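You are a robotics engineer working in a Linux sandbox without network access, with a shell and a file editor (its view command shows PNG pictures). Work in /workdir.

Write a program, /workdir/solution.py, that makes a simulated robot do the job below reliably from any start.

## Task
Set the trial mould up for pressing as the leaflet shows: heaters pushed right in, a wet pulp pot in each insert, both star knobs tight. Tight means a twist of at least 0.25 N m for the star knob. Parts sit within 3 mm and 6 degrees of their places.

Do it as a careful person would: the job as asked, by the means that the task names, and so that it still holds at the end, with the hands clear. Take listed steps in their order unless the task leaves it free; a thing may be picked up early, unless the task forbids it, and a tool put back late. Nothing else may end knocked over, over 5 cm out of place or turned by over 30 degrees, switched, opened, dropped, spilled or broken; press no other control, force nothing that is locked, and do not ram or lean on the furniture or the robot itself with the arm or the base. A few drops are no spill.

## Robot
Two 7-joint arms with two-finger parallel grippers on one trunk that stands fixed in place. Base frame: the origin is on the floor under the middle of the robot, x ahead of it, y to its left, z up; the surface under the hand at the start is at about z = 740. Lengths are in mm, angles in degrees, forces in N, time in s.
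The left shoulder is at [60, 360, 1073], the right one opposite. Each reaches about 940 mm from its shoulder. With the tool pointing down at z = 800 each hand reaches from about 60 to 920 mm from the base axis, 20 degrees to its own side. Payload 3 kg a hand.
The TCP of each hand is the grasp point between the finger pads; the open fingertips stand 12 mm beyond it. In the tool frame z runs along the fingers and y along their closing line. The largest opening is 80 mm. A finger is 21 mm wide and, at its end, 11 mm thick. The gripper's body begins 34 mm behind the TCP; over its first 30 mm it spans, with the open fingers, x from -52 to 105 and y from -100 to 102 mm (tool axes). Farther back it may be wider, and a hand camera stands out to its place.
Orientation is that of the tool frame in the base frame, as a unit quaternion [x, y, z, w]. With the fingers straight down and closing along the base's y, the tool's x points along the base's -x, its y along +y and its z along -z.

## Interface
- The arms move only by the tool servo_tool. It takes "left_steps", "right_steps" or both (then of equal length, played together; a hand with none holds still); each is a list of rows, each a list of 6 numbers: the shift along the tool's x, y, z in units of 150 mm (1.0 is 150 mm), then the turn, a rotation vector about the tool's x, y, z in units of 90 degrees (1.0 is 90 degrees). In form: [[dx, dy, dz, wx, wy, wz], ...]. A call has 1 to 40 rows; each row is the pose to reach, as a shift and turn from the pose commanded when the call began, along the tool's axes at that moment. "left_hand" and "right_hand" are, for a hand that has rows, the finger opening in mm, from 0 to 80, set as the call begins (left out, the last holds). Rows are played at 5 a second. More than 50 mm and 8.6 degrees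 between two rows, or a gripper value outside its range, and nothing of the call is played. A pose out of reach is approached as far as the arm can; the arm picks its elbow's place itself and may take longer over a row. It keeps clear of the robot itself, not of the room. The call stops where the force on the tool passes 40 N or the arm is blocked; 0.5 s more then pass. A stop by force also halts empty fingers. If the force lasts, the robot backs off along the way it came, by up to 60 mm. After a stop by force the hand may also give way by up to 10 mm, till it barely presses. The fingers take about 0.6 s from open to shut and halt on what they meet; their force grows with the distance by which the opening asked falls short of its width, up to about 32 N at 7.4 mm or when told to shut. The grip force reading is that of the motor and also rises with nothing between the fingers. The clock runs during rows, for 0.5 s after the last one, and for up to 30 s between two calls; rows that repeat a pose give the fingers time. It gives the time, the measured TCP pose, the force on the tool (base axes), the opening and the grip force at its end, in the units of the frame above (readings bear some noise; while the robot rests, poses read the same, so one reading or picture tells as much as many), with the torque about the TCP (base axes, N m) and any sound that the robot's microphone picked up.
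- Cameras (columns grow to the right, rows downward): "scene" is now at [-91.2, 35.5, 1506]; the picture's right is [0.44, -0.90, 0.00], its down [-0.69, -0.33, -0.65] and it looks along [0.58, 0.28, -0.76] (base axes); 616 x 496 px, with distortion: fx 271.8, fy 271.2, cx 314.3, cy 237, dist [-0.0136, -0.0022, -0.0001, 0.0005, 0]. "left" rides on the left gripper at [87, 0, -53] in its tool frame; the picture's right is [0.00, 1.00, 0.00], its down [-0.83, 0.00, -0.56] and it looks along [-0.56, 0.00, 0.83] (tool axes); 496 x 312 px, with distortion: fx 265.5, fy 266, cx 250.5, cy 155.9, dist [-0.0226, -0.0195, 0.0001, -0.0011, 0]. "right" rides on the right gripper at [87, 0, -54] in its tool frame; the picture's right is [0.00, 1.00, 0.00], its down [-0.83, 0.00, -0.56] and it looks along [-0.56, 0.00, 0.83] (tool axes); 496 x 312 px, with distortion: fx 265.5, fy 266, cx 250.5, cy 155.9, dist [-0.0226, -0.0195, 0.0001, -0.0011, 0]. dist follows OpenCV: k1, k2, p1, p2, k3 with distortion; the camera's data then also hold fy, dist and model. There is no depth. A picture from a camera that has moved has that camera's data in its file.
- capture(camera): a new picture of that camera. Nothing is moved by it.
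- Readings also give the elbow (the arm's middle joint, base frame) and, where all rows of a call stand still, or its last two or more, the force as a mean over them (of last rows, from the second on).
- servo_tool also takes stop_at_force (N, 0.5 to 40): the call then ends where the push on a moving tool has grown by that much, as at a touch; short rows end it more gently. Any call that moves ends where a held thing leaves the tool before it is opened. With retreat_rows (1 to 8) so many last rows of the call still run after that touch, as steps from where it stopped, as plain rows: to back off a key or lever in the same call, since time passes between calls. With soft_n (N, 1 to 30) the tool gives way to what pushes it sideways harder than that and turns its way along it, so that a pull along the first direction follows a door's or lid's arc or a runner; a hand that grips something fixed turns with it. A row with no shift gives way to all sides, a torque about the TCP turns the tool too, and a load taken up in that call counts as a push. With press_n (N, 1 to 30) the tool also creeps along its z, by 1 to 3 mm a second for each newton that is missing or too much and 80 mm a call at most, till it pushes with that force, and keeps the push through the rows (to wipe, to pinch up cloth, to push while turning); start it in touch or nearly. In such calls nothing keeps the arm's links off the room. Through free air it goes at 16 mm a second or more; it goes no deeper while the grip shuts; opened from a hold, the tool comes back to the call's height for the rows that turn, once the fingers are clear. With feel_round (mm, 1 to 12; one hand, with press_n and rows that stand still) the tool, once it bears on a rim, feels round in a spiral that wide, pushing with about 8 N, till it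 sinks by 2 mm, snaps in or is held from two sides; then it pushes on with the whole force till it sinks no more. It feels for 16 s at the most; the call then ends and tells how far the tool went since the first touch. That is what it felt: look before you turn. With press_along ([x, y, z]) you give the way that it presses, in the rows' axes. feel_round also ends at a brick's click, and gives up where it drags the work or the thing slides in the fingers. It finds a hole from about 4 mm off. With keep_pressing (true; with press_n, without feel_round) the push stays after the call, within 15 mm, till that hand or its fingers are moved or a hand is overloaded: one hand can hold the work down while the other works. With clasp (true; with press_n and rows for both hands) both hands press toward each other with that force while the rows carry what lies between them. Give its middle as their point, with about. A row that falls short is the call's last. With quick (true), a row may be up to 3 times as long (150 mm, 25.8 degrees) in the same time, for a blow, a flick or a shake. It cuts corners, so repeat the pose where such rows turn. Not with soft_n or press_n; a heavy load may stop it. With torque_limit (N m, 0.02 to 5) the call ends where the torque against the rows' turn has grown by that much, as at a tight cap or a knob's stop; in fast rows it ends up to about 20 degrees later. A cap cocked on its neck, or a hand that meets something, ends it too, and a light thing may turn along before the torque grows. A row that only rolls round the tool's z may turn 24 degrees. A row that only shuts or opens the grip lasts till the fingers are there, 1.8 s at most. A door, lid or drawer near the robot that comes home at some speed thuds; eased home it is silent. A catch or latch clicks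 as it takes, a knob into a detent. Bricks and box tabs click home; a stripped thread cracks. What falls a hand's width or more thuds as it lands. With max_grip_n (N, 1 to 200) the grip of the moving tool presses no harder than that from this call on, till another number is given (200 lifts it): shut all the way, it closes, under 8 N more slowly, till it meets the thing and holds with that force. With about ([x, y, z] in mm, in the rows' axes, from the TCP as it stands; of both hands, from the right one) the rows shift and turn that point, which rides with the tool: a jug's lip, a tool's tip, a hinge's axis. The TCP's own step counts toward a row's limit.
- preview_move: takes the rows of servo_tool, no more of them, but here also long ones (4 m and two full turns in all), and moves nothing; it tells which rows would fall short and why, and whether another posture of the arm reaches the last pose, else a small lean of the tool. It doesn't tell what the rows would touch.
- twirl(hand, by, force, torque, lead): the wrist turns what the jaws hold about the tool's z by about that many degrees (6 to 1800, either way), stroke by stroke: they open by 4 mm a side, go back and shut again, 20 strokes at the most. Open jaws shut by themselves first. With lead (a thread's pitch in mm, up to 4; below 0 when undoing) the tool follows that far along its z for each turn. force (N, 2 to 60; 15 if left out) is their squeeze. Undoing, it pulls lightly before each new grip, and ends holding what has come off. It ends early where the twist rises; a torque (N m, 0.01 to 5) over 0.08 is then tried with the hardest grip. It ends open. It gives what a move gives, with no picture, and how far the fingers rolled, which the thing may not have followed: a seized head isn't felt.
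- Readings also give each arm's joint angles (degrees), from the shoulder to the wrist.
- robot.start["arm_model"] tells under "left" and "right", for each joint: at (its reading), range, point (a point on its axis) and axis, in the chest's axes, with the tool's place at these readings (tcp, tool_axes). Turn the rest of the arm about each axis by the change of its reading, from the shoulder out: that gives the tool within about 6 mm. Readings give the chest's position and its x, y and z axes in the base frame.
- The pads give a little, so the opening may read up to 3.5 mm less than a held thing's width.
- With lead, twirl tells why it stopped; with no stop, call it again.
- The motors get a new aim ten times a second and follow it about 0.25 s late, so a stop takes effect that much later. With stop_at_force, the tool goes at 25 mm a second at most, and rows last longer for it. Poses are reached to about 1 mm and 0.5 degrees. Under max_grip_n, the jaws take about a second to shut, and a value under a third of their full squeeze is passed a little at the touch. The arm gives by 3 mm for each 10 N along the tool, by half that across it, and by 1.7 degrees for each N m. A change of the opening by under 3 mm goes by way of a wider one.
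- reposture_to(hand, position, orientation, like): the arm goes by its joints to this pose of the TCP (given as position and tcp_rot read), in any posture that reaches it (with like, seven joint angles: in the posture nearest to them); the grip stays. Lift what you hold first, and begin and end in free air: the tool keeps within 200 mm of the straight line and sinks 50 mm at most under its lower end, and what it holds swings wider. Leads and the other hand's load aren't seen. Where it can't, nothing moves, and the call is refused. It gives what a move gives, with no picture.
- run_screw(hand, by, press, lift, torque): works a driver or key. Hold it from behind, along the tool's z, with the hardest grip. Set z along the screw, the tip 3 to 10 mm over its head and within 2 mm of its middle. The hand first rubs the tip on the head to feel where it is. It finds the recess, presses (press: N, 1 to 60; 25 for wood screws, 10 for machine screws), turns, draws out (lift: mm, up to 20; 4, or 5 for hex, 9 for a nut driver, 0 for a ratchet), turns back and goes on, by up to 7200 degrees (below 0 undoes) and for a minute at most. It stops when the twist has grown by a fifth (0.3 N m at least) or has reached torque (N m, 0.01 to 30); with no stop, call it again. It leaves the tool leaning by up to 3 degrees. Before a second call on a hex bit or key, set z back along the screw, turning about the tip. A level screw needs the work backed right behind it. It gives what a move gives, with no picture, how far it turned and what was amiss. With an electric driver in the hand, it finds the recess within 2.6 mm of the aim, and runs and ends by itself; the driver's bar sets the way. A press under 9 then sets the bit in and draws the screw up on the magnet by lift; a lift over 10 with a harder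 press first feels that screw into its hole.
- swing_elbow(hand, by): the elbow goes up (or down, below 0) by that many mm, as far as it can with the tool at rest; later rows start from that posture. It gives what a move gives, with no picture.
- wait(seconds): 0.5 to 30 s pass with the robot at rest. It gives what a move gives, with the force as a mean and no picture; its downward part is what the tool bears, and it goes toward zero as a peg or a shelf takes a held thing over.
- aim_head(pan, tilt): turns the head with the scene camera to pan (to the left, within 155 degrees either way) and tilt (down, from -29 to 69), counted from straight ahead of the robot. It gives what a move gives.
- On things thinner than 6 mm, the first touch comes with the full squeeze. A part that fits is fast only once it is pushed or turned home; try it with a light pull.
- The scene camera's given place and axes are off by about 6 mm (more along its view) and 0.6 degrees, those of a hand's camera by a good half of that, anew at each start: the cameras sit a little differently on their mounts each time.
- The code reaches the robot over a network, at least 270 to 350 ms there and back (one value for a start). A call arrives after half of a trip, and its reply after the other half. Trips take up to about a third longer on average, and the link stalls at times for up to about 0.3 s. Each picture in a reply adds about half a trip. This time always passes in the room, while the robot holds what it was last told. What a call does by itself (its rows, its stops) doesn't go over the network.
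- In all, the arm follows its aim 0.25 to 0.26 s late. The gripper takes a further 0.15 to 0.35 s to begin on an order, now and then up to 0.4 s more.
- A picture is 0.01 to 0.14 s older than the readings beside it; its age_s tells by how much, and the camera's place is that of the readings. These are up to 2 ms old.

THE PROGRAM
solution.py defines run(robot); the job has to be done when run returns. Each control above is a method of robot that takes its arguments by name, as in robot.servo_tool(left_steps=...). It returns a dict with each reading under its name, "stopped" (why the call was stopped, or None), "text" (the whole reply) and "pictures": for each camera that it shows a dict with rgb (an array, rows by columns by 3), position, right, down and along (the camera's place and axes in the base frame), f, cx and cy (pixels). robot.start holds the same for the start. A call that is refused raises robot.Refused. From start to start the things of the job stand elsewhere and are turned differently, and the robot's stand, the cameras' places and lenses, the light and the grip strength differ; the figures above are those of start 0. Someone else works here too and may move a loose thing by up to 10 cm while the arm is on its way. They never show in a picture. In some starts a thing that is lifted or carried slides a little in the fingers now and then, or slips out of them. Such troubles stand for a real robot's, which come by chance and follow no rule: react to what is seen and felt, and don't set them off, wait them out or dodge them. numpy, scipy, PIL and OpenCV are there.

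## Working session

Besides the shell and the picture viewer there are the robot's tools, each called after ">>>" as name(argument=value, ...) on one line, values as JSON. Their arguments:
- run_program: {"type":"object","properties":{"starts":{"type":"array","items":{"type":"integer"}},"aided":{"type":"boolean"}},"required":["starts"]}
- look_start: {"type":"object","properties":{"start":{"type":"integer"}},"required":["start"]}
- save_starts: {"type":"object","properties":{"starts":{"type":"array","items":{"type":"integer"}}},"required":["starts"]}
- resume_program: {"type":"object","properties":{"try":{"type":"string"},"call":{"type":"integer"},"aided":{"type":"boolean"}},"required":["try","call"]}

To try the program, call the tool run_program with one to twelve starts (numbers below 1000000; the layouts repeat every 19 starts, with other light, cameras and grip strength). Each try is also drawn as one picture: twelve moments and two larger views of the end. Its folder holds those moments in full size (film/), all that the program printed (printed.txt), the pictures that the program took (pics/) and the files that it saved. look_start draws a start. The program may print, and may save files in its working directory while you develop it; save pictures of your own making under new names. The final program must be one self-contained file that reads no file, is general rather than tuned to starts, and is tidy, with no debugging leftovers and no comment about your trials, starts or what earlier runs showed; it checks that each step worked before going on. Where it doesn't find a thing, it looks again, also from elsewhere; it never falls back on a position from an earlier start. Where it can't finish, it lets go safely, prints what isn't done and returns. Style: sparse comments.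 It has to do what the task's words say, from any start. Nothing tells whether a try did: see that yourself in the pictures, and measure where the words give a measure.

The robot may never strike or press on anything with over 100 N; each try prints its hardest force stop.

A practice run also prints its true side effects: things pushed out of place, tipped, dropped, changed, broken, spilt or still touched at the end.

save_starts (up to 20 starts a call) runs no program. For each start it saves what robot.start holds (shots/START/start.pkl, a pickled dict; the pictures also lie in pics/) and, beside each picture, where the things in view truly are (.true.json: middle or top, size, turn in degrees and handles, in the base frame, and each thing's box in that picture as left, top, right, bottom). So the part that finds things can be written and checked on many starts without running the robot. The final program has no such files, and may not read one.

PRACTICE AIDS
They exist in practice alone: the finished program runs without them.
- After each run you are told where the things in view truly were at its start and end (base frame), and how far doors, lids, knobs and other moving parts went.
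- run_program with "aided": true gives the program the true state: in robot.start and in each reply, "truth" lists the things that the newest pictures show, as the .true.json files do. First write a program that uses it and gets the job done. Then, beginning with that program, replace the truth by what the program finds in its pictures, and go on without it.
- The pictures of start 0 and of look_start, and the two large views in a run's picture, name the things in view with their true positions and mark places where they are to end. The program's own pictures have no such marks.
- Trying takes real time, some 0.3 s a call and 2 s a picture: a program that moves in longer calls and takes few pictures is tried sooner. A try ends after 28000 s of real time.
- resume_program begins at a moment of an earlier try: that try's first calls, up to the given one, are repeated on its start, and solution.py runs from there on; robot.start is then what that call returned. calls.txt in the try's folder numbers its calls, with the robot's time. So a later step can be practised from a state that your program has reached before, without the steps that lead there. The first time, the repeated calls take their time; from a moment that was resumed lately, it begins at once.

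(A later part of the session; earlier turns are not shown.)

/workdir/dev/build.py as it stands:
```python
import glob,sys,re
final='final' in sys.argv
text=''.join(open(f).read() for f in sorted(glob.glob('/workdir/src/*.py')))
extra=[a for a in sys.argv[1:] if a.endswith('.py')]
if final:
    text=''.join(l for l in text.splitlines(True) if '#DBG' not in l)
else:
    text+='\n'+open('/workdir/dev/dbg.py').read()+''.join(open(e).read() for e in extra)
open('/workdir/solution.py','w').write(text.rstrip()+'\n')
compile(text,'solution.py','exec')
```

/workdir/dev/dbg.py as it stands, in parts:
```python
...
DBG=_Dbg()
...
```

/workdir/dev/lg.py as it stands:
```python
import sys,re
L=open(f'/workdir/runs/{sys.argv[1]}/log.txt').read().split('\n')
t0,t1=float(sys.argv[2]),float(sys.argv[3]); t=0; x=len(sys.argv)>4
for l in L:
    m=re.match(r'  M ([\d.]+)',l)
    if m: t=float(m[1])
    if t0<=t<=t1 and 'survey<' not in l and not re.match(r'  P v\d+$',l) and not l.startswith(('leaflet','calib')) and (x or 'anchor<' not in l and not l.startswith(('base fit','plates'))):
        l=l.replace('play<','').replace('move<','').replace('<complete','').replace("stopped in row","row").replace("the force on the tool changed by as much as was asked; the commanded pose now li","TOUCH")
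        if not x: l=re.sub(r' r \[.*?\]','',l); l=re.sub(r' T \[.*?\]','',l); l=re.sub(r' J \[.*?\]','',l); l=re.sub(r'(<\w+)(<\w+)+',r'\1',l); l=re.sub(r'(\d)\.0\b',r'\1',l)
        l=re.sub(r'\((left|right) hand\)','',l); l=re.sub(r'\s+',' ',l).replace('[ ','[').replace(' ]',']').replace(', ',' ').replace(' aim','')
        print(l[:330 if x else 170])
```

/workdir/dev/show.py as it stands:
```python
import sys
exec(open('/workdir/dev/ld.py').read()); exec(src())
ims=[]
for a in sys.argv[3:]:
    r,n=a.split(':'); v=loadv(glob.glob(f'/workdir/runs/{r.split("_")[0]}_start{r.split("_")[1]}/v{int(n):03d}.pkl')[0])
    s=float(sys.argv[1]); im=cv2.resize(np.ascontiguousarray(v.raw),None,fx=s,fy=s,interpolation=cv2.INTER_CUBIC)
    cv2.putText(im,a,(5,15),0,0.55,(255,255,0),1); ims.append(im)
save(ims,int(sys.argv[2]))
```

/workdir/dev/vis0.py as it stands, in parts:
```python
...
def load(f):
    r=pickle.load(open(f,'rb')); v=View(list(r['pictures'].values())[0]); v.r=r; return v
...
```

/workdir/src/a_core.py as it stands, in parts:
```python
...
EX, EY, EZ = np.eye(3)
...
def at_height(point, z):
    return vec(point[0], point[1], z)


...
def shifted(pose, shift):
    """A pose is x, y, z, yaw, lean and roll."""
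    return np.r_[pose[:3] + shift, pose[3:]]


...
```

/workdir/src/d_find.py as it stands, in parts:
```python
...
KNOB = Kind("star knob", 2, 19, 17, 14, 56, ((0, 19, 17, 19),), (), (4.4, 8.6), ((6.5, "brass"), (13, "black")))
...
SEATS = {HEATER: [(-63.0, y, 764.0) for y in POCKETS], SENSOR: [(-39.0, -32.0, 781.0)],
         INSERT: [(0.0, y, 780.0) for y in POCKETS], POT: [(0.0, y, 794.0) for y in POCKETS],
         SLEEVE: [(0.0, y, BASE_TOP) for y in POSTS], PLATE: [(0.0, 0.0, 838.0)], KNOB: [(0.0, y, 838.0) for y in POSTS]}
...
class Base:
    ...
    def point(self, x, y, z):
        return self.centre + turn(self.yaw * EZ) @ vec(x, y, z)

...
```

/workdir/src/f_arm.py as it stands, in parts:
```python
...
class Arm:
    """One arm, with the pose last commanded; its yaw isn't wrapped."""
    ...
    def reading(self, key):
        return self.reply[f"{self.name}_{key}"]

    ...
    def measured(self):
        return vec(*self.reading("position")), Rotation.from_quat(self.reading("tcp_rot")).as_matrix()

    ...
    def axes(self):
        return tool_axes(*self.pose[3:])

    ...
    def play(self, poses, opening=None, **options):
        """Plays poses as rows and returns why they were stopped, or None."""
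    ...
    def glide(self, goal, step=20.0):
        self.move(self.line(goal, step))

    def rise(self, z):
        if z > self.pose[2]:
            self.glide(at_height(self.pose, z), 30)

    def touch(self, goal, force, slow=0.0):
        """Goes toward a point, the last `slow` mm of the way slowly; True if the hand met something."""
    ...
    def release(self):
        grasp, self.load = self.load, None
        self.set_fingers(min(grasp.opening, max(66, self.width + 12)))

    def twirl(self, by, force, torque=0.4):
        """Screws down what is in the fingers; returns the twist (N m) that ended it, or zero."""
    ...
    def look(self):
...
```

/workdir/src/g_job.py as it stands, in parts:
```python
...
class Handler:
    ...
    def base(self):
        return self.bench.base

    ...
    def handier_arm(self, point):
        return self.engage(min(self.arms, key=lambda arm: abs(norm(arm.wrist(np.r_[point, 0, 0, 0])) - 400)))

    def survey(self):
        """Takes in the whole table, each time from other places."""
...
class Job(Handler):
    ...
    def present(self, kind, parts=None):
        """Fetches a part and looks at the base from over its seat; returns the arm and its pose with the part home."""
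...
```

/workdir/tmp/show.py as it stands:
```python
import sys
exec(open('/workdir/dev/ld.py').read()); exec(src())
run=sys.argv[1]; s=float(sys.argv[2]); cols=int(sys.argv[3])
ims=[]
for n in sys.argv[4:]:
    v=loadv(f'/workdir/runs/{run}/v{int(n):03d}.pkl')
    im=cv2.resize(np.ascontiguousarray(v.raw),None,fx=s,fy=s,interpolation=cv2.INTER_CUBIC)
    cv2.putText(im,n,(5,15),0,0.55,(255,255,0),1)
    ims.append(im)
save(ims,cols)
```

>>> run_program(starts=[3,6,12], aided=true)

```text
start 3: the program crashed; ended at 183 s after 78 calls; force stops 1, the hardest at 40 N; side effects: none; picture: runs/055_start3/film.png
truly, at the start (base frame, mm): cartridge heater middle [483.0, -67.0, 764.0], turned -78.0 degrees; cavity insert middle [481.0, 271.0, 760.0], turned -104.0 degrees; wet pulp pot middle [583.0, 384.0, 756.0], turned -114.0 degrees; cartridge heater middle [495.0, -124.0, 764.0], turned -78.0 degrees; cavity insert middle [446.0, 394.0, 760.0], turned -72.0 degrees; wet pulp pot middle [559.0, 461.0, 756.0], turned -91.0 degrees; cartridge heater middle [507.0, -181.0, 764.0], turned -78.0 degrees; cavity insert middle [421.0, 474.0, 760.0], turned -80.0 degrees; wet pulp pot middle [548.0, 538.0, 756.0], turned -68.0 degrees; heat sensor middle [743.0, -175.0, 759.0], turned 164.0 degrees; punch plate middle [640.0, 647.0, 760.0], turned -10.0 degrees; stop sleeve middle [519.0, 13.0, 758.0], turned -99.0 degrees; stop sleeve middle [393.0, -63.0, 758.0], turned -131.0 degrees; star knob middle [625.0, -294.0, 749.0], turned -106.0 degrees; star knob middle [671.0, -104.0, 749.0], turned -169.0 degrees; mould base middle [605.0, 150.0, 794.0], turned -90.0 degrees
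truly, at the end (base frame, mm): cartridge heater middle [483.0, -67.0, 764.0], turned -78.0 degrees; cavity insert middle [481.0, 271.0, 760.0], turned -104.0 degrees; wet pulp pot middle [583.0, 384.0, 756.0], turned -114.0 degrees; cartridge heater middle [495.0, -124.0, 764.0], turned -78.0 degrees; cavity insert middle [446.0, 394.0, 760.0], turned -72.0 degrees; wet pulp pot middle [559.0, 461.0, 756.0], turned -91.0 degrees; cartridge heater middle [507.0, -181.0, 764.0], turned -78.0 degrees; cavity insert middle [421.0, 474.0, 760.0], turned -80.0 degrees; wet pulp pot middle [548.0, 538.0, 756.0], turned -68.0 degrees; heat sensor middle [743.0, -175.0, 759.0], turned 164.0 degrees; punch plate middle [640.0, 647.0, 760.0], turned -10.0 degrees; stop sleeve middle [519.0, 13.0, 758.0], turned -99.0 degrees; stop sleeve middle [393.0, -63.0, 758.0], turned -131.0 degrees; star knob middle [562.0, 67.0, 801.0], turned -7.0 degrees; star knob middle [528.0, 288.0, 749.0], turned -143.0 degrees; mould base middle [605.0, 150.0, 794.0], turned -90.0 degrees
delta -3.5 post [604.4  39.4 838. ]
above 87 hand [604.8  40.  868.8] [([605.0, 37.0, 864.0], 0)]
touch 90 hand [604.5  40.2 861.7] [([604.0, 38.0, 856.0], 0)]
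tw120 98 hand [603.7  40.6 861.4] [([562.0, 67.0, 801.0], 180)]
tw240 104 hand [604.   40.2 860.5] [([562.0, 67.0, 801.0], 180)]
tw360 109 hand [604.   40.1 860.5] [([562.0, 67.0, 801.0], 180)]
tw720 113 hand [605.4  39.4 861. ] [([562.0, 67.0, 801.0], 180)]
delta 5.5 post [604.4 259.5 838. ]
above 155 hand [604.2 258.8 868.7] [([562.0, 67.0, 801.0], 180), ([605.0, 251.0, 865.0], 0)]
touch 158 hand [604.  258.7 859.4] [([562.0, 67.0, 801.0], 180), ([604.0, 251.0, 856.0], 1)]
tw120 166 hand [604.2 258.4 860.3] []
tw240 172 hand [603.3 259.6 859.1] [([562.0, 67.0, 801.0], 180)]
tw360 176 hand [607.  260.1 859.4] [([562.0, 67.0, 801.0], 180)]
tw720 180 hand [603.4 258.9 859.8] [([562.0, 67.0, 801.0], 180)]
Traceback (most recent call last):
  File "solution.py", line 1957, in run
    pose[2:4]=min(arm.pose[2],pose[2]),arm.pose[3]; arm.glide(pose)
                                                    ~~~~~~~~~^^^^^^
  File "solution.py", line 1287, in glide
    self.move(self.line(goal, step))
    ~~~~~~~~~^^^^^^^^^^^^^^^^^^^^^^^
  File "solution.py", line 1276, in move
    raise Setback(f"the {self.name} arm stopped: {stopped}")
<run_path>.Setback: the left arm stopped: stopped in row 1 (left hand): the force on the tool passed its limit at 40 N (the readings are from after the stop); the commanded pose is now the measured one

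start 6: the program ran to its end; ended at 279 s after 75 calls; force stops 0; side effects: mo knob1 on the floor; picture: runs/055_start6/film.png
truly, at the start (base frame, mm): cartridge heater middle [444.0, 146.0, 764.0], turned -76.0 degrees; cavity insert middle [419.0, 540.0, 760.0], turned -98.0 degrees; wet pulp pot middle [496.0, 412.0, 756.0], turned 144.0 degrees; cartridge heater middle [457.0, 89.0, 764.0], turned -76.0 degrees; cavity insert middle [478.0, 690.0, 760.0], turned 175.0 degrees; wet pulp pot middle [578.0, 707.0, 756.0], turned 32.0 degrees; cartridge heater middle [471.0, 33.0, 764.0], turned -76.0 degrees; cavity insert middle [425.0, 789.0, 760.0], turned -55.0 degrees; wet pulp pot middle [612.0, 794.0, 756.0], turned 64.0 degrees; heat sensor middle [758.0, -111.0, 759.0], turned -64.0 degrees; punch plate middle [721.0, 687.0, 767.0], turned -86.0 degrees; stop sleeve middle [788.0, 339.0, 758.0], turned 169.0 degrees; stop sleeve middle [472.0, -159.0, 758.0], turned -33.0 degrees; star knob middle [644.0, -19.0, 749.0], turned 81.0 degrees; star knob middle [748.0, 42.0, 749.0], turned 50.0 degrees; mould base middle [605.0, 350.0, 794.0], turned -90.0 degrees
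truly, at the end (base frame, mm): cartridge heater middle [444.0, 146.0, 764.0], turned -76.0 degrees; cavity insert middle [419.0, 540.0, 760.0], turned -98.0 degrees; wet pulp pot middle [496.0, 412.0, 756.0], turned 144.0 degrees; cartridge heater middle [457.0, 89.0, 764.0], turned -76.0 degrees; cavity insert middle [478.0, 690.0, 760.0], turned 175.0 degrees; wet pulp pot middle [578.0, 707.0, 756.0], turned 32.0 degrees; cartridge heater middle [471.0, 33.0, 764.0], turned -76.0 degrees; cavity insert middle [425.0, 789.0, 760.0], turned -55.0 degrees; wet pulp pot middle [612.0, 794.0, 756.0], turned 64.0 degrees; heat sensor middle [758.0, -111.0, 759.0], turned -64.0 degrees; punch plate middle [721.0, 687.0, 767.0], turned -86.0 degrees; stop sleeve middle [788.0, 339.0, 758.0], turned 169.0 degrees; stop sleeve middle [472.0, -159.0, 758.0], turned -33.0 degrees; star knob middle [605.0, 240.0, 849.0], turned 75.0 degrees; mould base middle [605.0, 350.0, 794.0], turned -90.0 degrees; white plate rest middle [721.0, 687.0, 758.0], turned -86.0 degrees
delta -3.5 post [605.3 240.3 838. ]
above 88 hand [606.2 238.5 869.6] [([606.0, 242.0, 864.0], 0)]
touch 91 hand [605.1 239.6 858.7] [([605.0, 240.0, 854.0], 0)]
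tw120 100 hand [605.  239.9 858.3] [([605.0, 240.0, 853.0], 0)]
tw240 130 hand [605.1 239.7 858.2] [([605.0, 240.0, 852.0], 0)]
tw360 164 hand [604.5 239.5 857. ] [([605.0, 240.0, 851.0], 0)]
tw720 221 hand [604.2 239.8 853.5] [([605.0, 240.0, 849.0], 0)]
delta 5.5 post [605.  460.5 838. ]
above 249 hand [605.6 460.  871.5] [([605.0, 240.0, 849.0], 0), ([605.0, 453.0, 867.0], 0)]
touch 252 hand [604.8 459.4 861.4] [([605.0, 240.0, 849.0], 0), ([604.0, 453.0, 856.0], 0)]
tw120 260 hand [604.6 461.3 860.7] [([605.0, 240.0, 849.0], 0)]
tw240 267 hand [604.  460.1 860.9] [([605.0, 240.0, 849.0], 0)]
tw360 271 hand [606.1 461.3 859. ] [([605.0, 240.0, 849.0], 0)]
tw720 276 hand [604.3 461.2 860.4] [([605.0, 240.0, 849.0], 0)]

start 12: the program ran to its end; ended at 308 s after 93 calls; force stops 0; side effects: none; picture: runs/055_start12/film.png
truly, at the start (base frame, mm): cartridge heater middle [457.0, 25.0, 764.0], turned -86.0 degrees; cavity insert middle [402.0, 384.0, 760.0], turned 66.0 degrees; wet pulp pot middle [480.0, 469.0, 756.0], turned 99.0 degrees; cartridge heater middle [461.0, -33.0, 764.0], turned -86.0 degrees; cavity insert middle [377.0, 497.0, 760.0], turned -82.0 degrees; wet pulp pot middle [476.0, 558.0, 756.0], turned 61.0 degrees; cartridge heater middle [466.0, -91.0, 764.0], turned -86.0 degrees; cavity insert middle [366.0, 663.0, 760.0], turned -80.0 degrees; wet pulp pot middle [508.0, 640.0, 756.0], turned -101.0 degrees; heat sensor middle [441.0, 112.0, 759.0], turned -31.0 degrees; punch plate middle [687.0, 422.0, 760.0], turned 79.0 degrees; stop sleeve middle [653.0, 154.0, 758.0], turned 81.0 degrees; stop sleeve middle [575.0, -31.0, 758.0], turned -35.0 degrees; star knob middle [549.0, -162.0, 749.0],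 turned 9.0 degrees; star knob middle [779.0, -86.0, 749.0], turned 135.0 degrees; mould base middle [555.0, 250.0, 794.0], turned -90.0 degrees
truly, at the end (base frame, mm): cartridge heater middle [457.0, 25.0, 764.0], turned -86.0 degrees; cavity insert middle [402.0, 384.0, 760.0], turned 66.0 degrees; wet pulp pot middle [480.0, 469.0, 756.0], turned 99.0 degrees; cartridge heater middle [461.0, -33.0, 764.0], turned -86.0 degrees; cavity insert middle [377.0, 497.0, 760.0], turned -82.0 degrees; wet pulp pot middle [476.0, 558.0, 756.0], turned 61.0 degrees; cartridge heater middle [466.0, -91.0, 764.0], turned -86.0 degrees; cavity insert middle [366.0, 663.0, 760.0], turned -80.0 degrees; wet pulp pot middle [508.0, 640.0, 756.0], turned -101.0 degrees; heat sensor middle [441.0, 112.0, 759.0], turned -31.0 degrees; punch plate middle [687.0, 422.0, 760.0], turned 79.0 degrees; stop sleeve middle [709.0, 211.0, 758.0], turned 81.0 degrees; stop sleeve middle [575.0, -31.0, 758.0], turned -35.0 degrees; star knob middle [515.0, 214.0, 801.0], turned -130.0 degrees; star knob middle [591.0, 327.0, 801.0], turned -28.0 degrees; mould base middle [555.0, 250.0, 794.0], turned -90.0 degrees
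delta 3 post [555.6 139.4 838. ]
above 87 hand [555.2 139.5 869.3] [([555.0, 143.0, 865.0], 0)]
touch 90 hand [556.  139.8 861.3] [([556.0, 143.0, 856.0], 0)]
tw120 98 hand [555.3 139.5 860.5] [([558.0, 137.0, 855.0], 9)]
tw240 123 hand [553.3 144.6 856.7] [([515.0, 214.0, 801.0], 180)]
tw360 144 hand [554.5 139.4 857.4] [([515.0, 214.0, 801.0], 180)]
tw720 194 hand [554.3 139.3 857.1] [([515.0, 214.0, 801.0], 180)]
delta -4.5 post [555.4 359.5 838. ]
above 280 hand [555.8 359.5 870. ] [([515.0, 214.0, 801.0], 180), ([555.0, 363.0, 864.0], 0)]
touch 283 hand [555.3 359.2 861.8] [([515.0, 214.0, 801.0], 180), ([556.0, 363.0, 856.0], 0)]
tw120 291 hand [554.7 360.7 860.3] [([515.0, 214.0, 801.0], 180), ([591.0, 327.0, 801.0], 180)]
tw240 298 hand [556.1 358.7 860.1] [([515.0, 214.0, 801.0], 180), ([591.0, 327.0, 801.0], 180)]
tw360 302 hand [554.6 358.7 860. ] [([515.0, 214.0, 801.0], 180), ([591.0, 327.0, 801.0], 180)]
tw720 305 hand [556.4 359.8 860.8] [([515.0, 214.0, 801.0], 180), ([591.0, 327.0, 801.0], 180)]
```

```bash
cd /workdir; cat > dev/ex32.py <<'E'
def knobtruth(job,arm,tag):
    arm.look()
    k=[t for t in DBG.truth if 'knob' in t['name'] and t['centre'][2]>800 and abs(t['centre'][1]-arm.pose[1])<100]
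    extra=[l[:200] for l in arm.reply['text'].split('\n') if l and not l.startswith(('left_','right_','chest','head','clock','left joints','right joints','stops so far'))]
    print(tag,round(DBG.clock),'hand',arm.measured[0].round(1),arm.reading('contact_force'),[(t['centre'],t['tilt']) for t in k],extra if 'feel' in tag else '',flush=True)
def run(robot):
    job = Job(robot); job.survey()
    rng=np.random.default_rng(int(robot.start['right_position'][1]*10)%1000)
    for seat,delta in zip(SEATS[KNOB],(3,-3.5)):
        arm=job.handier_arm(job.base.point(*seat))
        if seat[1]>0: job.base.fitted.append((KNOB,SEATS[KNOB][0]))
        grip=Arm.grip
        def g(self,grasp):
            self.glide(self.position+delta*self.axes[:,0]); ok=grip(self,grasp)
            self.load.pose[:3]-=delta*self.axes[:,0]; return ok
        Arm.grip=g
        arm,home=job.present(KNOB); Arm.grip=grip
        print('delta',delta,'post',job.base.point(*seat).round(1))
        for off in (-delta*-1,delta*0.4,-delta*0.6,0):
            h=shifted(home,off*arm.axes[:,0])
            arm.glide(shifted(h,16*EZ)); arm.touch(h,4,slow=16); knobtruth(job,arm,f'touch {off}')
            arm.play([arm.pose]*4,press_n=8,feel_round=6); knobtruth(job,arm,'  feel')
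            if off: arm.rise(arm.pose[2]+8)
        arm.release(); knobtruth(job,arm,'open')
        pose=np.r_[at_height(job.base.point(*seat),arm.pose[2]),arm.pose[3:]]; arm.glide(pose)
        for by in (240,480):
            arm.twirl(by,15); knobtruth(job,arm,f'tw{by}')
        arm.rise(900)
E
python3 dev/build.py dev/ex32.py
```

```text
(no output)
```

>>> run_program(starts=[3,12], aided=true)

```text
start 3: the program ran to its end; ended at 383 s after 109 calls; force stops 0; side effects: none; picture: runs/056_start3/film.png
truly, at the start (base frame, mm): cartridge heater middle [483.0, -67.0, 764.0], turned -78.0 degrees; cavity insert middle [481.0, 271.0, 760.0], turned -104.0 degrees; wet pulp pot middle [583.0, 384.0, 756.0], turned -114.0 degrees; cartridge heater middle [495.0, -124.0, 764.0], turned -78.0 degrees; cavity insert middle [446.0, 394.0, 760.0], turned -72.0 degrees; wet pulp pot middle [559.0, 461.0, 756.0], turned -91.0 degrees; cartridge heater middle [507.0, -181.0, 764.0], turned -78.0 degrees; cavity insert middle [421.0, 474.0, 760.0], turned -80.0 degrees; wet pulp pot middle [548.0, 538.0, 756.0], turned -68.0 degrees; heat sensor middle [743.0, -175.0, 759.0], turned 164.0 degrees; punch plate middle [640.0, 647.0, 760.0], turned -10.0 degrees; stop sleeve middle [519.0, 13.0, 758.0], turned -99.0 degrees; stop sleeve middle [393.0, -63.0, 758.0], turned -131.0 degrees; star knob middle [625.0, -294.0, 749.0], turned -106.0 degrees; star knob middle [671.0, -104.0, 749.0], turned -169.0 degrees; mould base middle [605.0, 150.0, 794.0], turned -90.0 degrees
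truly, at the end (base frame, mm): cartridge heater middle [483.0, -67.0, 764.0], turned -78.0 degrees; cavity insert middle [481.0, 271.0, 760.0], turned -104.0 degrees; wet pulp pot middle [583.0, 384.0, 756.0], turned -114.0 degrees; cartridge heater middle [495.0, -124.0, 764.0], turned -78.0 degrees; cavity insert middle [446.0, 394.0, 760.0], turned -72.0 degrees; wet pulp pot middle [559.0, 461.0, 756.0], turned -91.0 degrees; cartridge heater middle [507.0, -181.0, 764.0], turned -78.0 degrees; cavity insert middle [421.0, 474.0, 760.0], turned -80.0 degrees; wet pulp pot middle [548.0, 538.0, 756.0], turned -68.0 degrees; heat sensor middle [743.0, -175.0, 759.0], turned 164.0 degrees; punch plate middle [640.0, 647.0, 760.0], turned -10.0 degrees; stop sleeve middle [519.0, 13.0, 758.0], turned -99.0 degrees; stop sleeve middle [393.0, -63.0, 758.0], turned -131.0 degrees; star knob middle [605.0, 40.0, 851.0], turned -106.0 degrees; star knob middle [604.0, 260.0, 851.0], turned 135.0 degrees; mould base middle [605.0, 150.0, 794.0], turned -90.0 degrees
e first touch: [0.0, 0.0, -0.2]']
touch -1.7999999999999998 125 hand [601.3  37.  861.2] [-0.7, -1.0, -0.6] [([603.0, 42.0, 856.0], 0)] 
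  feel 132 hand [603.2  37.6 859.7] [0.8, 1.3, 0.0] [([605.0, 40.0, 854.0], 0)] ['the right tool went since the first touch: [1.7, -1.2, -1.7]', 'stopped in row 4 (right hand): it sank and bears again, or is held from two sides; the commanded pose is now the measured one']
touch 0 137 hand [604.1  38.3 859.5] [-1.0, 0.0, -0.1] [([605.0, 40.0, 854.0], 0)] 
  feel 155 hand [604.1  38.2 859.2] [-11.8, -5.4, 13.8] [([605.0, 40.0, 854.0], 0)] ['the right tool went since the first touch: [0.0, 0.0, -0.3]']
open 158 hand [604.1  38.2 859.2] [-0.1, -0.4, -0.9] [([605.0, 40.0, 854.0], 0)] 
tw240 180 hand [605.2  39.4 851.7] [-1.0, 0.1, -0.3] [([605.0, 40.0, 853.0], 0)] 
tw480 213 hand [605.4  39.7 850. ] [0.6, -0.5, 0.1] [([605.0, 40.0, 851.0], 0)] 
delta -3.5 post [604.7 259.5 838. ]
touch -3.5 259 hand [604.9 257.4 860.1] [0.8, 0.5, -0.1] [([605.0, 260.0, 854.0], 0)] 
  feel 265 hand [604.9 257.4 860.1] [0.8, -0.8, 0.4] [([605.0, 260.0, 854.0], 0)] ['the left tool went since the first touch: [0.0, 0.0, 0.0]', 'stopped in row 4 (left hand): it sank and bears again, or is held from two sides; the commanded pose is now the measured one']
touch -1.4000000000000001 271 hand [605.2 256.  859.9] [0.7, -0.4, 0.0] [([605.0, 260.0, 854.0], 0)] 
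  feel 289 hand [605.1 256.  859.6] [-6.6, -0.5, 10.0] [([605.0, 260.0, 854.0], 0)] ['the left tool went since the first touch: [-0.1, 0.0, -0.3]']
touch 2.1 293 hand [606.3 263.6 862.3] [-1.2, 0.5, -0.1] [([606.0, 266.0, 856.0], 1)] 
  feel 303 hand [605.1 258.9 859.8] [1.0, 0.0, -0.8] [([605.0, 260.0, 854.0], 0)] ['the left tool went since the first touch: [-1.5, -4.2, -1.7]', 'stopped in row 4 (left hand): it sank and bears again, or is held from two sides; the commanded pose is now the measured one']
touch 0 308 hand [603.5 258.2 861.1] [0.4, 0.4, -0.1] [([604.0, 260.0, 854.0], 0)] 
  feel 314 hand [603.5 258.1 861. ] [0.0, 1.0, -1.9] [([604.0, 260.0, 854.0], 0)] ['the left tool went since the first touch: [0.0, -0.1, -0.1]', 'stopped in row 4 (left hand): it sank and bears again, or is held from two sides; the commanded pose is now the measured one']
open 317 hand [603.5 258.1 860.9] [-0.1, 0.5, 0.6] [([604.0, 260.0, 854.0], 0)] 
tw240 338 hand [604.5 260.  857.9] [-0.3, 0.2, -0.1] [([604.0, 260.0, 853.0], 0)] 
tw480 381 hand [605.  259.9 858.1] [-0.6, 0.5, -0.6] [([604.0, 260.0, 851.0], 0)]

start 12: the program crashed; ended at 121 s after 46 calls; force stops 0; side effects: mo knob0 is still touched; picture: runs/056_start12/film.png
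truly, at the start (base frame, mm): cartridge heater middle [457.0, 25.0, 764.0], turned -86.0 degrees; cavity insert middle [402.0, 384.0, 760.0], turned 66.0 degrees; wet pulp pot middle [480.0, 469.0, 756.0], turned 99.0 degrees; cartridge heater middle [461.0, -33.0, 764.0], turned -86.0 degrees; cavity insert middle [377.0, 497.0, 760.0], turned -82.0 degrees; wet pulp pot middle [476.0, 558.0, 756.0], turned 61.0 degrees; cartridge heater middle [466.0, -91.0, 764.0], turned -86.0 degrees; cavity insert middle [366.0, 663.0, 760.0], turned -80.0 degrees; wet pulp pot middle [508.0, 640.0, 756.0], turned -101.0 degrees; heat sensor middle [441.0, 112.0, 759.0], turned -31.0 degrees; punch plate middle [687.0, 422.0, 760.0], turned 79.0 degrees; stop sleeve middle [653.0, 154.0, 758.0], turned 81.0 degrees; stop sleeve middle [575.0, -31.0, 758.0], turned -35.0 degrees; star knob middle [549.0, -162.0, 749.0], turned 9.0 degrees; star knob middle [779.0, -86.0, 749.0], turned 135.0 degrees; mould base middle [555.0, 250.0, 794.0], turned -90.0 degrees
truly, at the end (base frame, mm): cartridge heater middle [457.0, 25.0, 764.0], turned -86.0 degrees; cavity insert middle [402.0, 384.0, 760.0], turned 66.0 degrees; wet pulp pot middle [480.0, 469.0, 756.0], turned 99.0 degrees; cartridge heater middle [461.0, -33.0, 764.0], turned -86.0 degrees; cavity insert middle [377.0, 497.0, 760.0], turned -82.0 degrees; wet pulp pot middle [476.0, 558.0, 756.0], turned 61.0 degrees; cartridge heater middle [466.0, -91.0, 764.0], turned -86.0 degrees; cavity insert middle [366.0, 663.0, 760.0], turned -80.0 degrees; wet pulp pot middle [508.0, 640.0, 756.0], turned -101.0 degrees; heat sensor middle [441.0, 112.0, 759.0], turned -31.0 degrees; punch plate middle [687.0, 422.0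, 760.0], turned 79.0 degrees; stop sleeve middle [653.0, 154.0, 758.0], turned 81.0 degrees; stop sleeve middle [575.0, -31.0, 758.0], turned -35.0 degrees; star knob middle [555.0, 140.0, 854.0], turned 15.0 degrees; star knob middle [779.0, -86.0, 749.0], turned 135.0 degrees; mould base middle [555.0, 250.0, 794.0], turned -90.0 degrees
delta 3 post [555.9 139.8 838. ]
touch 3 90 hand [555.5 137.1 859.9] [-0.8, -0.3, -0.2] [([555.0, 140.0, 855.0], 5)] 
  feel 96 hand [555.6 138.5 859. ] [0.4, 0.7, -0.1] [([555.0, 140.0, 854.0], 0)] ['the right tool went since the first touch: [0.0, 0.3, -0.3]', 'stopped in row 4 (right hand): it sank and bears again, or is held from two sides; the commanded pose is now the measured one']
touch 1.2000000000000002 100 hand [555.6 138.5 859.1] [-0.8, -0.8, -1.7] [([555.0, 140.0, 854.0], 0)] 
  feel 118 hand [555.5 138.5 858.7] [-1.5, -1.3, 5.9] [([555.0, 140.0, 854.0], 0)] ['the right tool went since the first touch: [-0.1, 0.0, -0.4]']
Traceback (most recent call last):
  File "solution.py", line 1957, in run
    arm.glide(shifted(h,16*EZ)); arm.touch(h,4,slow=16); knobtruth(job,arm,f'touch {off}')
    ~~~~~~~~~^^^^^^^^^^^^^^^^^^
  File "solution.py", line 1287, in glide
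    self.move(self.line(goal, step))
    ~~~~~~~~~^^^^^^^^^^^^^^^^^^^^^^^
  File "solution.py", line 1276, in move
    raise Setback(f"the {self.name} arm stopped: {stopped}")
<run_path>.Setback: the right arm stopped: it fell short
```

```bash
cd /workdir; python3 dev/lg.py 056_start12 84 130 x | cut -c1-330 | grep -v "^ *P"; python3 dev/lg.py 056_start3 85 215 x | cut -c1-260 | grep -v "^ *P" | sed -e 's/ T \[.*J \[[^]]*\]//'
```

```text
 M 84.7 r travel<present [556. 140.2 900.] 90 0 0 d [-0.6 0.9 -0.6] r [-0. 0.2 -0.1] F [-0.2 0.1 -0.1] T [0.01 0.04 0.0] w 36.0 21.6 J [38 38 9 89 -7 54 -41] 
base fit [555.76 250.2 -0.03 -0.44] 0.9 73
 M 86.7 r glide<present [555.9 140.4 869.4] 90 0 0 d [-0.6 -0.1 -1.1] r [-0. 0.2 -0.1] F [-0.3 0.4 -0.3] T [0.0 0.03 0.01] w 36.0 21.9 J [38 41 9 89 -7 51 -40] 
 M 87.7 r glide [555.9 137.4 867.4] 90 0 0 d [-0.2 -0.2 0.3] r [-0. 0.2 -0.1] F [-0.4 1.1 -0.8] T [-0.02 0.03 0.01] w 36.0 21.8 J [38 41 9 90 -7 50 -41] 
 M 89.9 r touch [555.9 137.4 851.4] 90 0 0 d [-0.4 -0.3 8.5] r [-0. 0.2 -0.1] F [-0.8 -0.3 -0.2] T [0.0 -0.01 0.0] w 36.4 22.1 J [38 42 8 90 -8 50 -41] ['row 6 : the force on the tool changed by as much as was asked; the commanded pose now l']
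 M 96.2 r play [555.9 137.4 859.9] 90 0 0 d [-0.3 1.1 -0.9] r [0.2 0.1 0.5] F [0.4 0.7 -0.1] T [0.0 -0.04 0.01] w 35.8 20.6 J [38 42 9 90 -8 49 -41] ['the right tool went since the first touch: [0.0 0.3 -0.3]' 'row 4 : it sank and bears again or is held from two sides; the commanded pose is now t']
 M 97.7 r glide<rise [555.6 138.5 867.] 90 0 0 d [0. 0. -7.9] r [-0.1 0.1 0.] F [4.9 5.0 -13.9] T [0.06 -0.07 0.02] w 35.8 21.0 J [38 42 9 90 -8 49 -41] 
 M 98.7 r glide [555.9 139.2 867.4] 90 0 0 d [-0.3 -0.7 -8.3] r [-0.1 0.2 0.1] F [2.8 3.7 -14.4] T [0.04 -0.07 0.04] w 35.8 20.9 J [38 42 9 90 -8 50 -41] 
 M 100.3 r touch [555.9 139.2 851.4] 90 0 0 d [-0.3 -0.7 7.7] r [-0. 0.5 -0.] F [-0.8 -0.8 -1.7] T [0.01 0.03 -0.02] w 35.8 20.8 J [38 42 9 89 -8 50 -41] ['row 4 : the force on the tool changed by as much as was asked; the commanded pose now l']
 M 118.2 r play [555.9 139.2 859.1] 90 0 0 d [-0.4 -0.7 -0.4] r [0.4 -0.2 -2.4] F [-1.5 -1.3 5.9] T [-0.01 0.02 0.01] w 35.8 20.9 J [38 42 9 90 -8 49 -38] ['the right tool went since the first touch: [-0.1 0.0 -0.4]']
 M 119.8 r glide<rise [555.5 138.5 866.7] 88 0 -0 d [0. 0. -8.] r [-0.2 0. -0.] F [4.2 3.5 -6.9] T [0.13 -0.1 0.04] w 35.8 21.1 J [38 42 9 90 -8 49 -38] 
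 M 120.8 r glide [556. 142.2 867.4] 90 0 0 d [-0.5 -3.7 -8.6] r [-0.5 -0. -0.7] F [-0.6 -4.8 -6.6] T [0.16 -0.18 -0.05] w 35.8 21.1 J [38 42 9 89 -8 50 -39] 

 M 85.5 r travel<present [604.1 39.5 900.] 90 0 0 d [0.8 1.1 1.] r [0.2 -0.1 0.1] F [0.6 -0.4 -1.3] 
base fit [605.32 148.89 -0.1 -0.51] 0.99 80
 M 87.6 r glide<present [604.4 39.3 870.1] 90 0 0 d [-0.3 0.1 0.6] r [0.2 -0.1 0.1] F [0.4 -0.4 -1.1] 
 M 88.7 r glide [604.4 36.3 868.1] 90 0 0 d [-0.3 -0.4 -1.9] r [0.2 -0.1 0.1] F [0.0 0.3 -0.5] 
 M 91.2 r touch [604.4 36.3 852.1] 90 0 0 d [-0.2 -0.1 5.9] r [0.2 -0.1 0.1] F [0.5 0.3 -0.4] ['row 8 : the force on the tool changed by as much as was asked; the commanded pose now l']
 M 97.3 r play [604.4 36.3 858.] 90 0 0 d [-0.1 -0.1 0.] r [0.4 -0.1 -0.3] F [-0.2 -0.5 0.1] ['the right tool went since the first touch: [0.0 0.0 0.0]' 'row 4 : it sank and bears again or is held from 
 M 99.0 r glide<rise [604.3 36.2 866.] 90 0 -0 d [1.5 -0.2 1.9] r [0.1 -0.1 -0.] F [0.0 -0.1 0.9] 
 M 100.0 r glide [604.4 38.1 868.1] 90 0 0 d [0.8 -0.4 0.7] r [-0.1 -0.1 0.2] F [-0.5 1.0 -0.3] 
 M 102.4 r touch [604.4 38.1 852.1] 90 0 0 d [0.4 -1.1 6.8] r [-0.1 -0.1 0.2] F [-0.5 -3.4 0.6] ['row 8 : the force on the tool changed by as much as was asked; the commanded pose now l']
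 M 120.4 r play [604.4 38.1 858.9] 90 0 0 d [0.5 -1.1 -0.2] r [0. 0. 1.4] F [2.5 3.3 6.7] ['the right tool went since the first touch: [0.0 0.0 -0.2]']
 M 122.2 r glide<rise [604.9 37. 866.7] 91 0 0 d [-2.7 -3.3 -3.8] r [-0.2 0.2 -0.2] F [0.8 -0.6 -0.7] 
 M 123.4 r glide [604.4 41.1 868.1] 90 0 0 d [-0.2 -3.7 -4.3] r [-0.2 0.2 0.1] F [-0.3 -0.4 -0.6] 
 M 125.0 r touch [604.4 41.1 852.1] 90 0 0 d [-3.1 -4.1 9.1] r [-0.2 0.3 0.4] F [-0.7 -1.0 -0.6] ['row 4 : the force on the tool changed by as much as was asked; the commanded pose now l']
 M 131.9 r play [604.4 41.1 861.2] 90 0 0 d [-1.2 -3.5 -1.5] r [-0. -0.3 0.1] F [0.8 1.3 0.0] ['the right tool went since the first touch: [1.7 -1.2 -1.7]' 'row 4 : it sank and bears again or is held fr
 M 133.8 r glide<rise [603.2 37.6 867.7] 90 0 -0 d [1. -0.6 0.5] r [-0. 0. 0.] F [0.0 -0.3 -0.5] 
 M 134.9 r glide [604.4 39.3 868.1] 90 0 0 d [2.4 -0.9 -0.8] r [-0.2 0.2 -0.1] F [0.3 -0.1 -1.2] 
 M 137.1 r touch [604.4 39.3 852.1] 90 0 0 d [-0.3 -1. 7.4] r [-0.1 0.1 -0.1] F [-1.0 0.0 -0.1] ['row 6 : the force on the tool changed by as much as was asked; the commanded pose now l']
 M 154.9 r play [604.4 39.3 859.5] 90 0 0 d [-0.3 -1.1 -0.3] r [0.2 0.2 -0.9] F [-11.8 -5.4 13.8] ['the right tool went since the first touch: [0.0 0.0 -0.3]']
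 M 158.3 r set_fingers<release [604.1 38.2 859.2] 89 0 0 d [0. 0. 0.] r [0. 0. -0.] F [-0.1 -0.4 -0.9] 
 M 160.1 r glide [604.4 39.5 859.2] 89 0 0 d [2.8 -0. -5.8] r [-0.1 0.2 -0.5] F [0.0 -0.1 1.1] 
 M 180.3 r twirl [604.4 39.5 859.2] 89 0 0 d [0.8 -0.1 -7.5] r [-0.2 0.3 -60.8] F [-1.0 0.1 -0.3] ['fingers rolled: 240.0' 'strokes: 3']
 M 213.2 r twirl [605.2 39.4 851.7] 28 -0 0 d [0.2 0.3 -1.7] r [-0.2 0.3 -119.9] F [0.6 -0.5 0.1] ['fingers rolled: 480.0' 'strokes: 4']
```

```bash
cd /workdir; python3 dev/lg.py 055_start3 88 183 x | cut -c1-420 | sed -e 's/ T \[[^]]*\]//' -e 's/ J \[[^]]*\]//' | head -40; grep "P v" runs/055_start12/log.txt | tail -16 | cut -c1-150
```

```text
 M 89.8 r touch [604.4 40. 851.6] 90 0 0 d [0.1 0.2 10.1] r [0. 0.2 0.1] F [-0.7 -0.4 0.3] w 35.4 31.1 ['row 7 : the force on the tool changed by as much as was asked; the commanded pose now l']
 P v017 r knob [604.0 38.0 856.0] y-106 t0
 M 98.2 r twirl [604.4 40. 861.7] 90 0 0 d [-0.7 0.6 -0.3] r [0.1 0.1 -119.9] F [0.3 0.4 -0.8] w 54.8 0.1 ['fingers rolled: 120.0' 'strokes: 2']
 M 99.9 r glide [604.4 40. 861.4] -30 0 0 d [-0.4 -0.1 -0.6] r [0.1 -0. 0.] F [0.2 0.6 -0.1] w 54.8 0.1 
 M 104.4 r twirl [604.4 40. 861.4] -30 0 0 d [-0.4 0.2 -0.9] r [0.1 -0. 0.] F [-0.1 0.0 -0.2] w 0.2 0.2 ['fingers rolled: 0.0' 'strokes: 0' 'stopped: the jaws are shut and hold nothing']
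 M 106.2 r glide [604.4 40. 860.5] -30 0 0 d [-0.4 0.1 0.] r [0.1 -0. 0.] F [0.0 -0.2 -0.1] w 0.2 0.1 
 M 108.6 r twirl [604.4 40. 860.5] -30 0 0 d [-0.4 0.1 0.] r [0.1 -0. 0.] F [0.4 0.2 -0.5] w 0.2 0.3 ['fingers rolled: 0.0' 'strokes: 0' 'stopped: the jaws are shut and hold nothing']
 M 110.2 r glide [604.4 40. 860.5] -30 0 0 d [1. -0.5 0.4] r [-0.5 0. -0.1] F [-0.7 -0.5 0.1] w 0.2 0.1 
 M 112.6 r twirl [604.4 40. 860.5] -30 0 0 d [1. -0.6 0.5] r [-0.4 -0.1 0.] F [0.4 -0.2 0.8] w 0.2 0.2 ['fingers rolled: 0.0' 'strokes: 0' 'stopped: the jaws are shut and hold nothing']
 M 114.3 r glide [604.4 40. 860.5] -30 0 0 d [-1. -0.5 -1.2] r [-0.1 0.1 0.] F [-0.2 0.4 -0.1] w 0.2 0.0 
 M 115.6 r glide<rise [604.4 40. 900.] -30 0 0 d [-1.9 0.5 -1.7] r [-0.1 0.1 0.] F [1.0 -0.7 -1.4] w 0.2 0.1 
 M 116.7 r anchor<travel<park<engage [604.4 40. 900.] -30 0 0 d [-1.4 1.4 0.4] r [-0.1 0.1 0.] F [-0.1 0.1 -0.1] w 0.2 0.3 
 M 122.8 r travel<park [400. -500. 980.] -0 0 0 d [0.1 -1.2 0.3] r [0. 0.1 -0.2] F [0.2 -1.0 0.8] w 0.2 0.1 
grasp left star knob [668.82 -102.44 754. -40. -0. 0.] 0 13
 M 126.1 l anchor<travel<pick<fetch [392. 650. 980.] -0 0 0 d [-0.3 -1.4 0.6] r [0.2 0.2 0.] F [0.8 0.0 0.6] w 20.2 0.0 
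 M 133.9 l travel<pick [668.8 -102.4 802.] -40 0 0 d [1.2 -0.9 -1.3] r [0.1 0.2 0.] F [0.6 -0.1 0.0] w 56.4 0.0 
 P v022 r knob [671.0 -104.0 749.0] y-169 t0
sight star knob [668.66 -102.96 740.] [-0.16 -0.51 0.] 0.96 [0. 0. 0.]
grasp left star knob [668.66 -102.96 754. -40. -0. 0.] 0 9
 M 137.7 l pick<fetch [668.7 -103. 792.4] -40 0 0 d [0.8 -1.5 -1.3] r [0. 0.1 0.] F [0.1 0.0 -0.3] w 56.4 0.0 
 M 140.3 l touch<pick<fetch [668.7 -103. 754.] -40 0 0 d [-0.1 0.8 -0.4] r [0. 0.1 0.] F [0.1 0.4 -0.4] w 56.4 0.0 
 M 141.4 l glide<g [664.4 -99.4 754.] -40 0 0 d [1.1 0.1 -1.4] r [0. 0.1 0.] F [0.2 -1.0 -0.7] w 56.4 0.1 
 M 143.5 l grip<g<pick [664.4 -99.4 754.] -40 0 0 d [1.4 0.3 -1.3] r [-0.1 0.1 0.] F [-0.4 -0.4 0.8] w 35.7 31.1 
 P v023 r knob [670.0 -104.0 749.0] y-170 t0
 M 150.5 l travel<present [604.5 258.8 900.] -90 0 0 d [1.2 -0.7 -1.2] r [-0.2 0. 0.] F [0.5 0.7 -1.1] w 35.7 31.4 
 M 152.6 l anchor<present [604.5 258.8 900.] -90 0 0 d [-1. -0.5 1.4] r [0.1 0.1 -0.1] F [0.4 -0.3 -1.1] w 35.7 31.4 
 P v024 r knob [604.0 251.0 895.0] y140 t0
base fit [604.53 149.88 0.11 0.09] 0.89 72
 M 154.7 l glide<present [604.4 258.9 869.1] -90 0 0 d [-0.2 -0.1 -0.4] r [0.1 0.1 -0.2] F [0.4 0.6 -1.0] w 35.7 31.2 
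 P v025 r knob [605.0 251.0 865.0] y140 t0
 M 157.6 l touch [604.4 258.9 851.1] -90 0 0 d [-0.4 -0.2 8.3] r [0.1 0.1 -0.2] F [-0.6 -0.2 -0.3] w 35.7 30.8 ['row 7 : TOUCH']
 P v026 r knob [604.0 251.0 856.0] y140 t1
 M 166.0 l twirl [604.4 258.9 859.4] -90 0 0 d [-0.2 -0.5 0.9] r [0.1 -0.3 -120.1] F [-0.5 0.0 -0.5] w 54.8 0.1 ['fingers rolled: 120.0' 'strokes: 2']
 M 167.6 l glide [604.4 258.9 859.4] -210 0 0 d [0.8 0.6 -0.5] r [0.4 0. 0.] F [0.0 0.3 -0.6] w 54.8 0.0 
 M 172.4 l twirl [604.4 258.9 859.4] -210 0 0 d [-1.1 0.7 -0.3] r [0.2 0.4 -0.] F [-0.3 -0.3 0.4] w 0.2 15.7 ['fingers rolled: 0.0' 'strokes: 0' 'stopped: the jaws are shut and hold nothing']
 M 174.1 l glide [604.4 258.9 859.1] -210 0 0 d [2.5 1.2 0.3] r [-0.3 -0.2 -0.1] F [-0.6 0.3 0.4] w 0.2 15.9 
 M 176.5 l twirl [604.4 258.9 859.1] -210 0 0 d [2.6 1.2 0.3] r [-0.3 -0.2 -0.1] F [1.1 -0.7 0.7] w 0.2 15.9 ['fingers rolled: 0.0' 'strokes: 0' 'stopped: the jaws are shut and hold nothing']
 M 178.1 l glide [604.4 258.9 859.1] -210 0 0 d [-1. 0.3 0.8] r [0.2 -0.1 0.] F [0.7 -1.1 -0.1] w 0.2 15.6 
 M 180.5 l twirl [604.4 258.9 859.1] -210 0 0 d [-1. -0. 0.7] r [0.2 -0.1 0.] F [-0.5 -0.4 -1.1] w 0.2 15.9 ['fingers rolled: 0.0' 'strokes: 0' 'stopped: the jaws are shut and hold nothing']
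 M 182.4 l glide [604.4 258.9 859.1] -210 0 0 d [-0.9 -1.2 0.3] r [0.2 -0.1 0.] F [-0.1 0.2 0.4] w 0.2 15.1 ['row 1 : the force on the tool passed its limit at 40 N (the readings are from after the ']
  P v017 r knob [556.0, 143.0, 856.0] y9 t0
  P v018 r knob [558.0, 137.0, 855.0] y-110 t9
  P v019
  P v020
  P v021
  P v022 r knob [779.0, -86.0, 749.0] y135 t0
  P v023 r knob [779.0, -86.0, 749.0] y135 t0
  P v024 r knob [664.0, 43.0, 749.0] y135 t0
  P v025 r knob [664.0, 44.0, 749.0] y135 t0
  P v026 r knob [555.0, 363.0, 895.0] y-125 t0
  P v027 r knob [555.0, 363.0, 864.0] y-125 t0
  P v028 r knob [556.0, 363.0, 856.0] y-125 t0
  P v029
  P v030
  P v031
  P v032
```

```bash
cd /workdir; python3 dev/show.py 1.6 2 055_12:19 055_12:27 055_12:30 055_12:22
```

```text
(no output)
```

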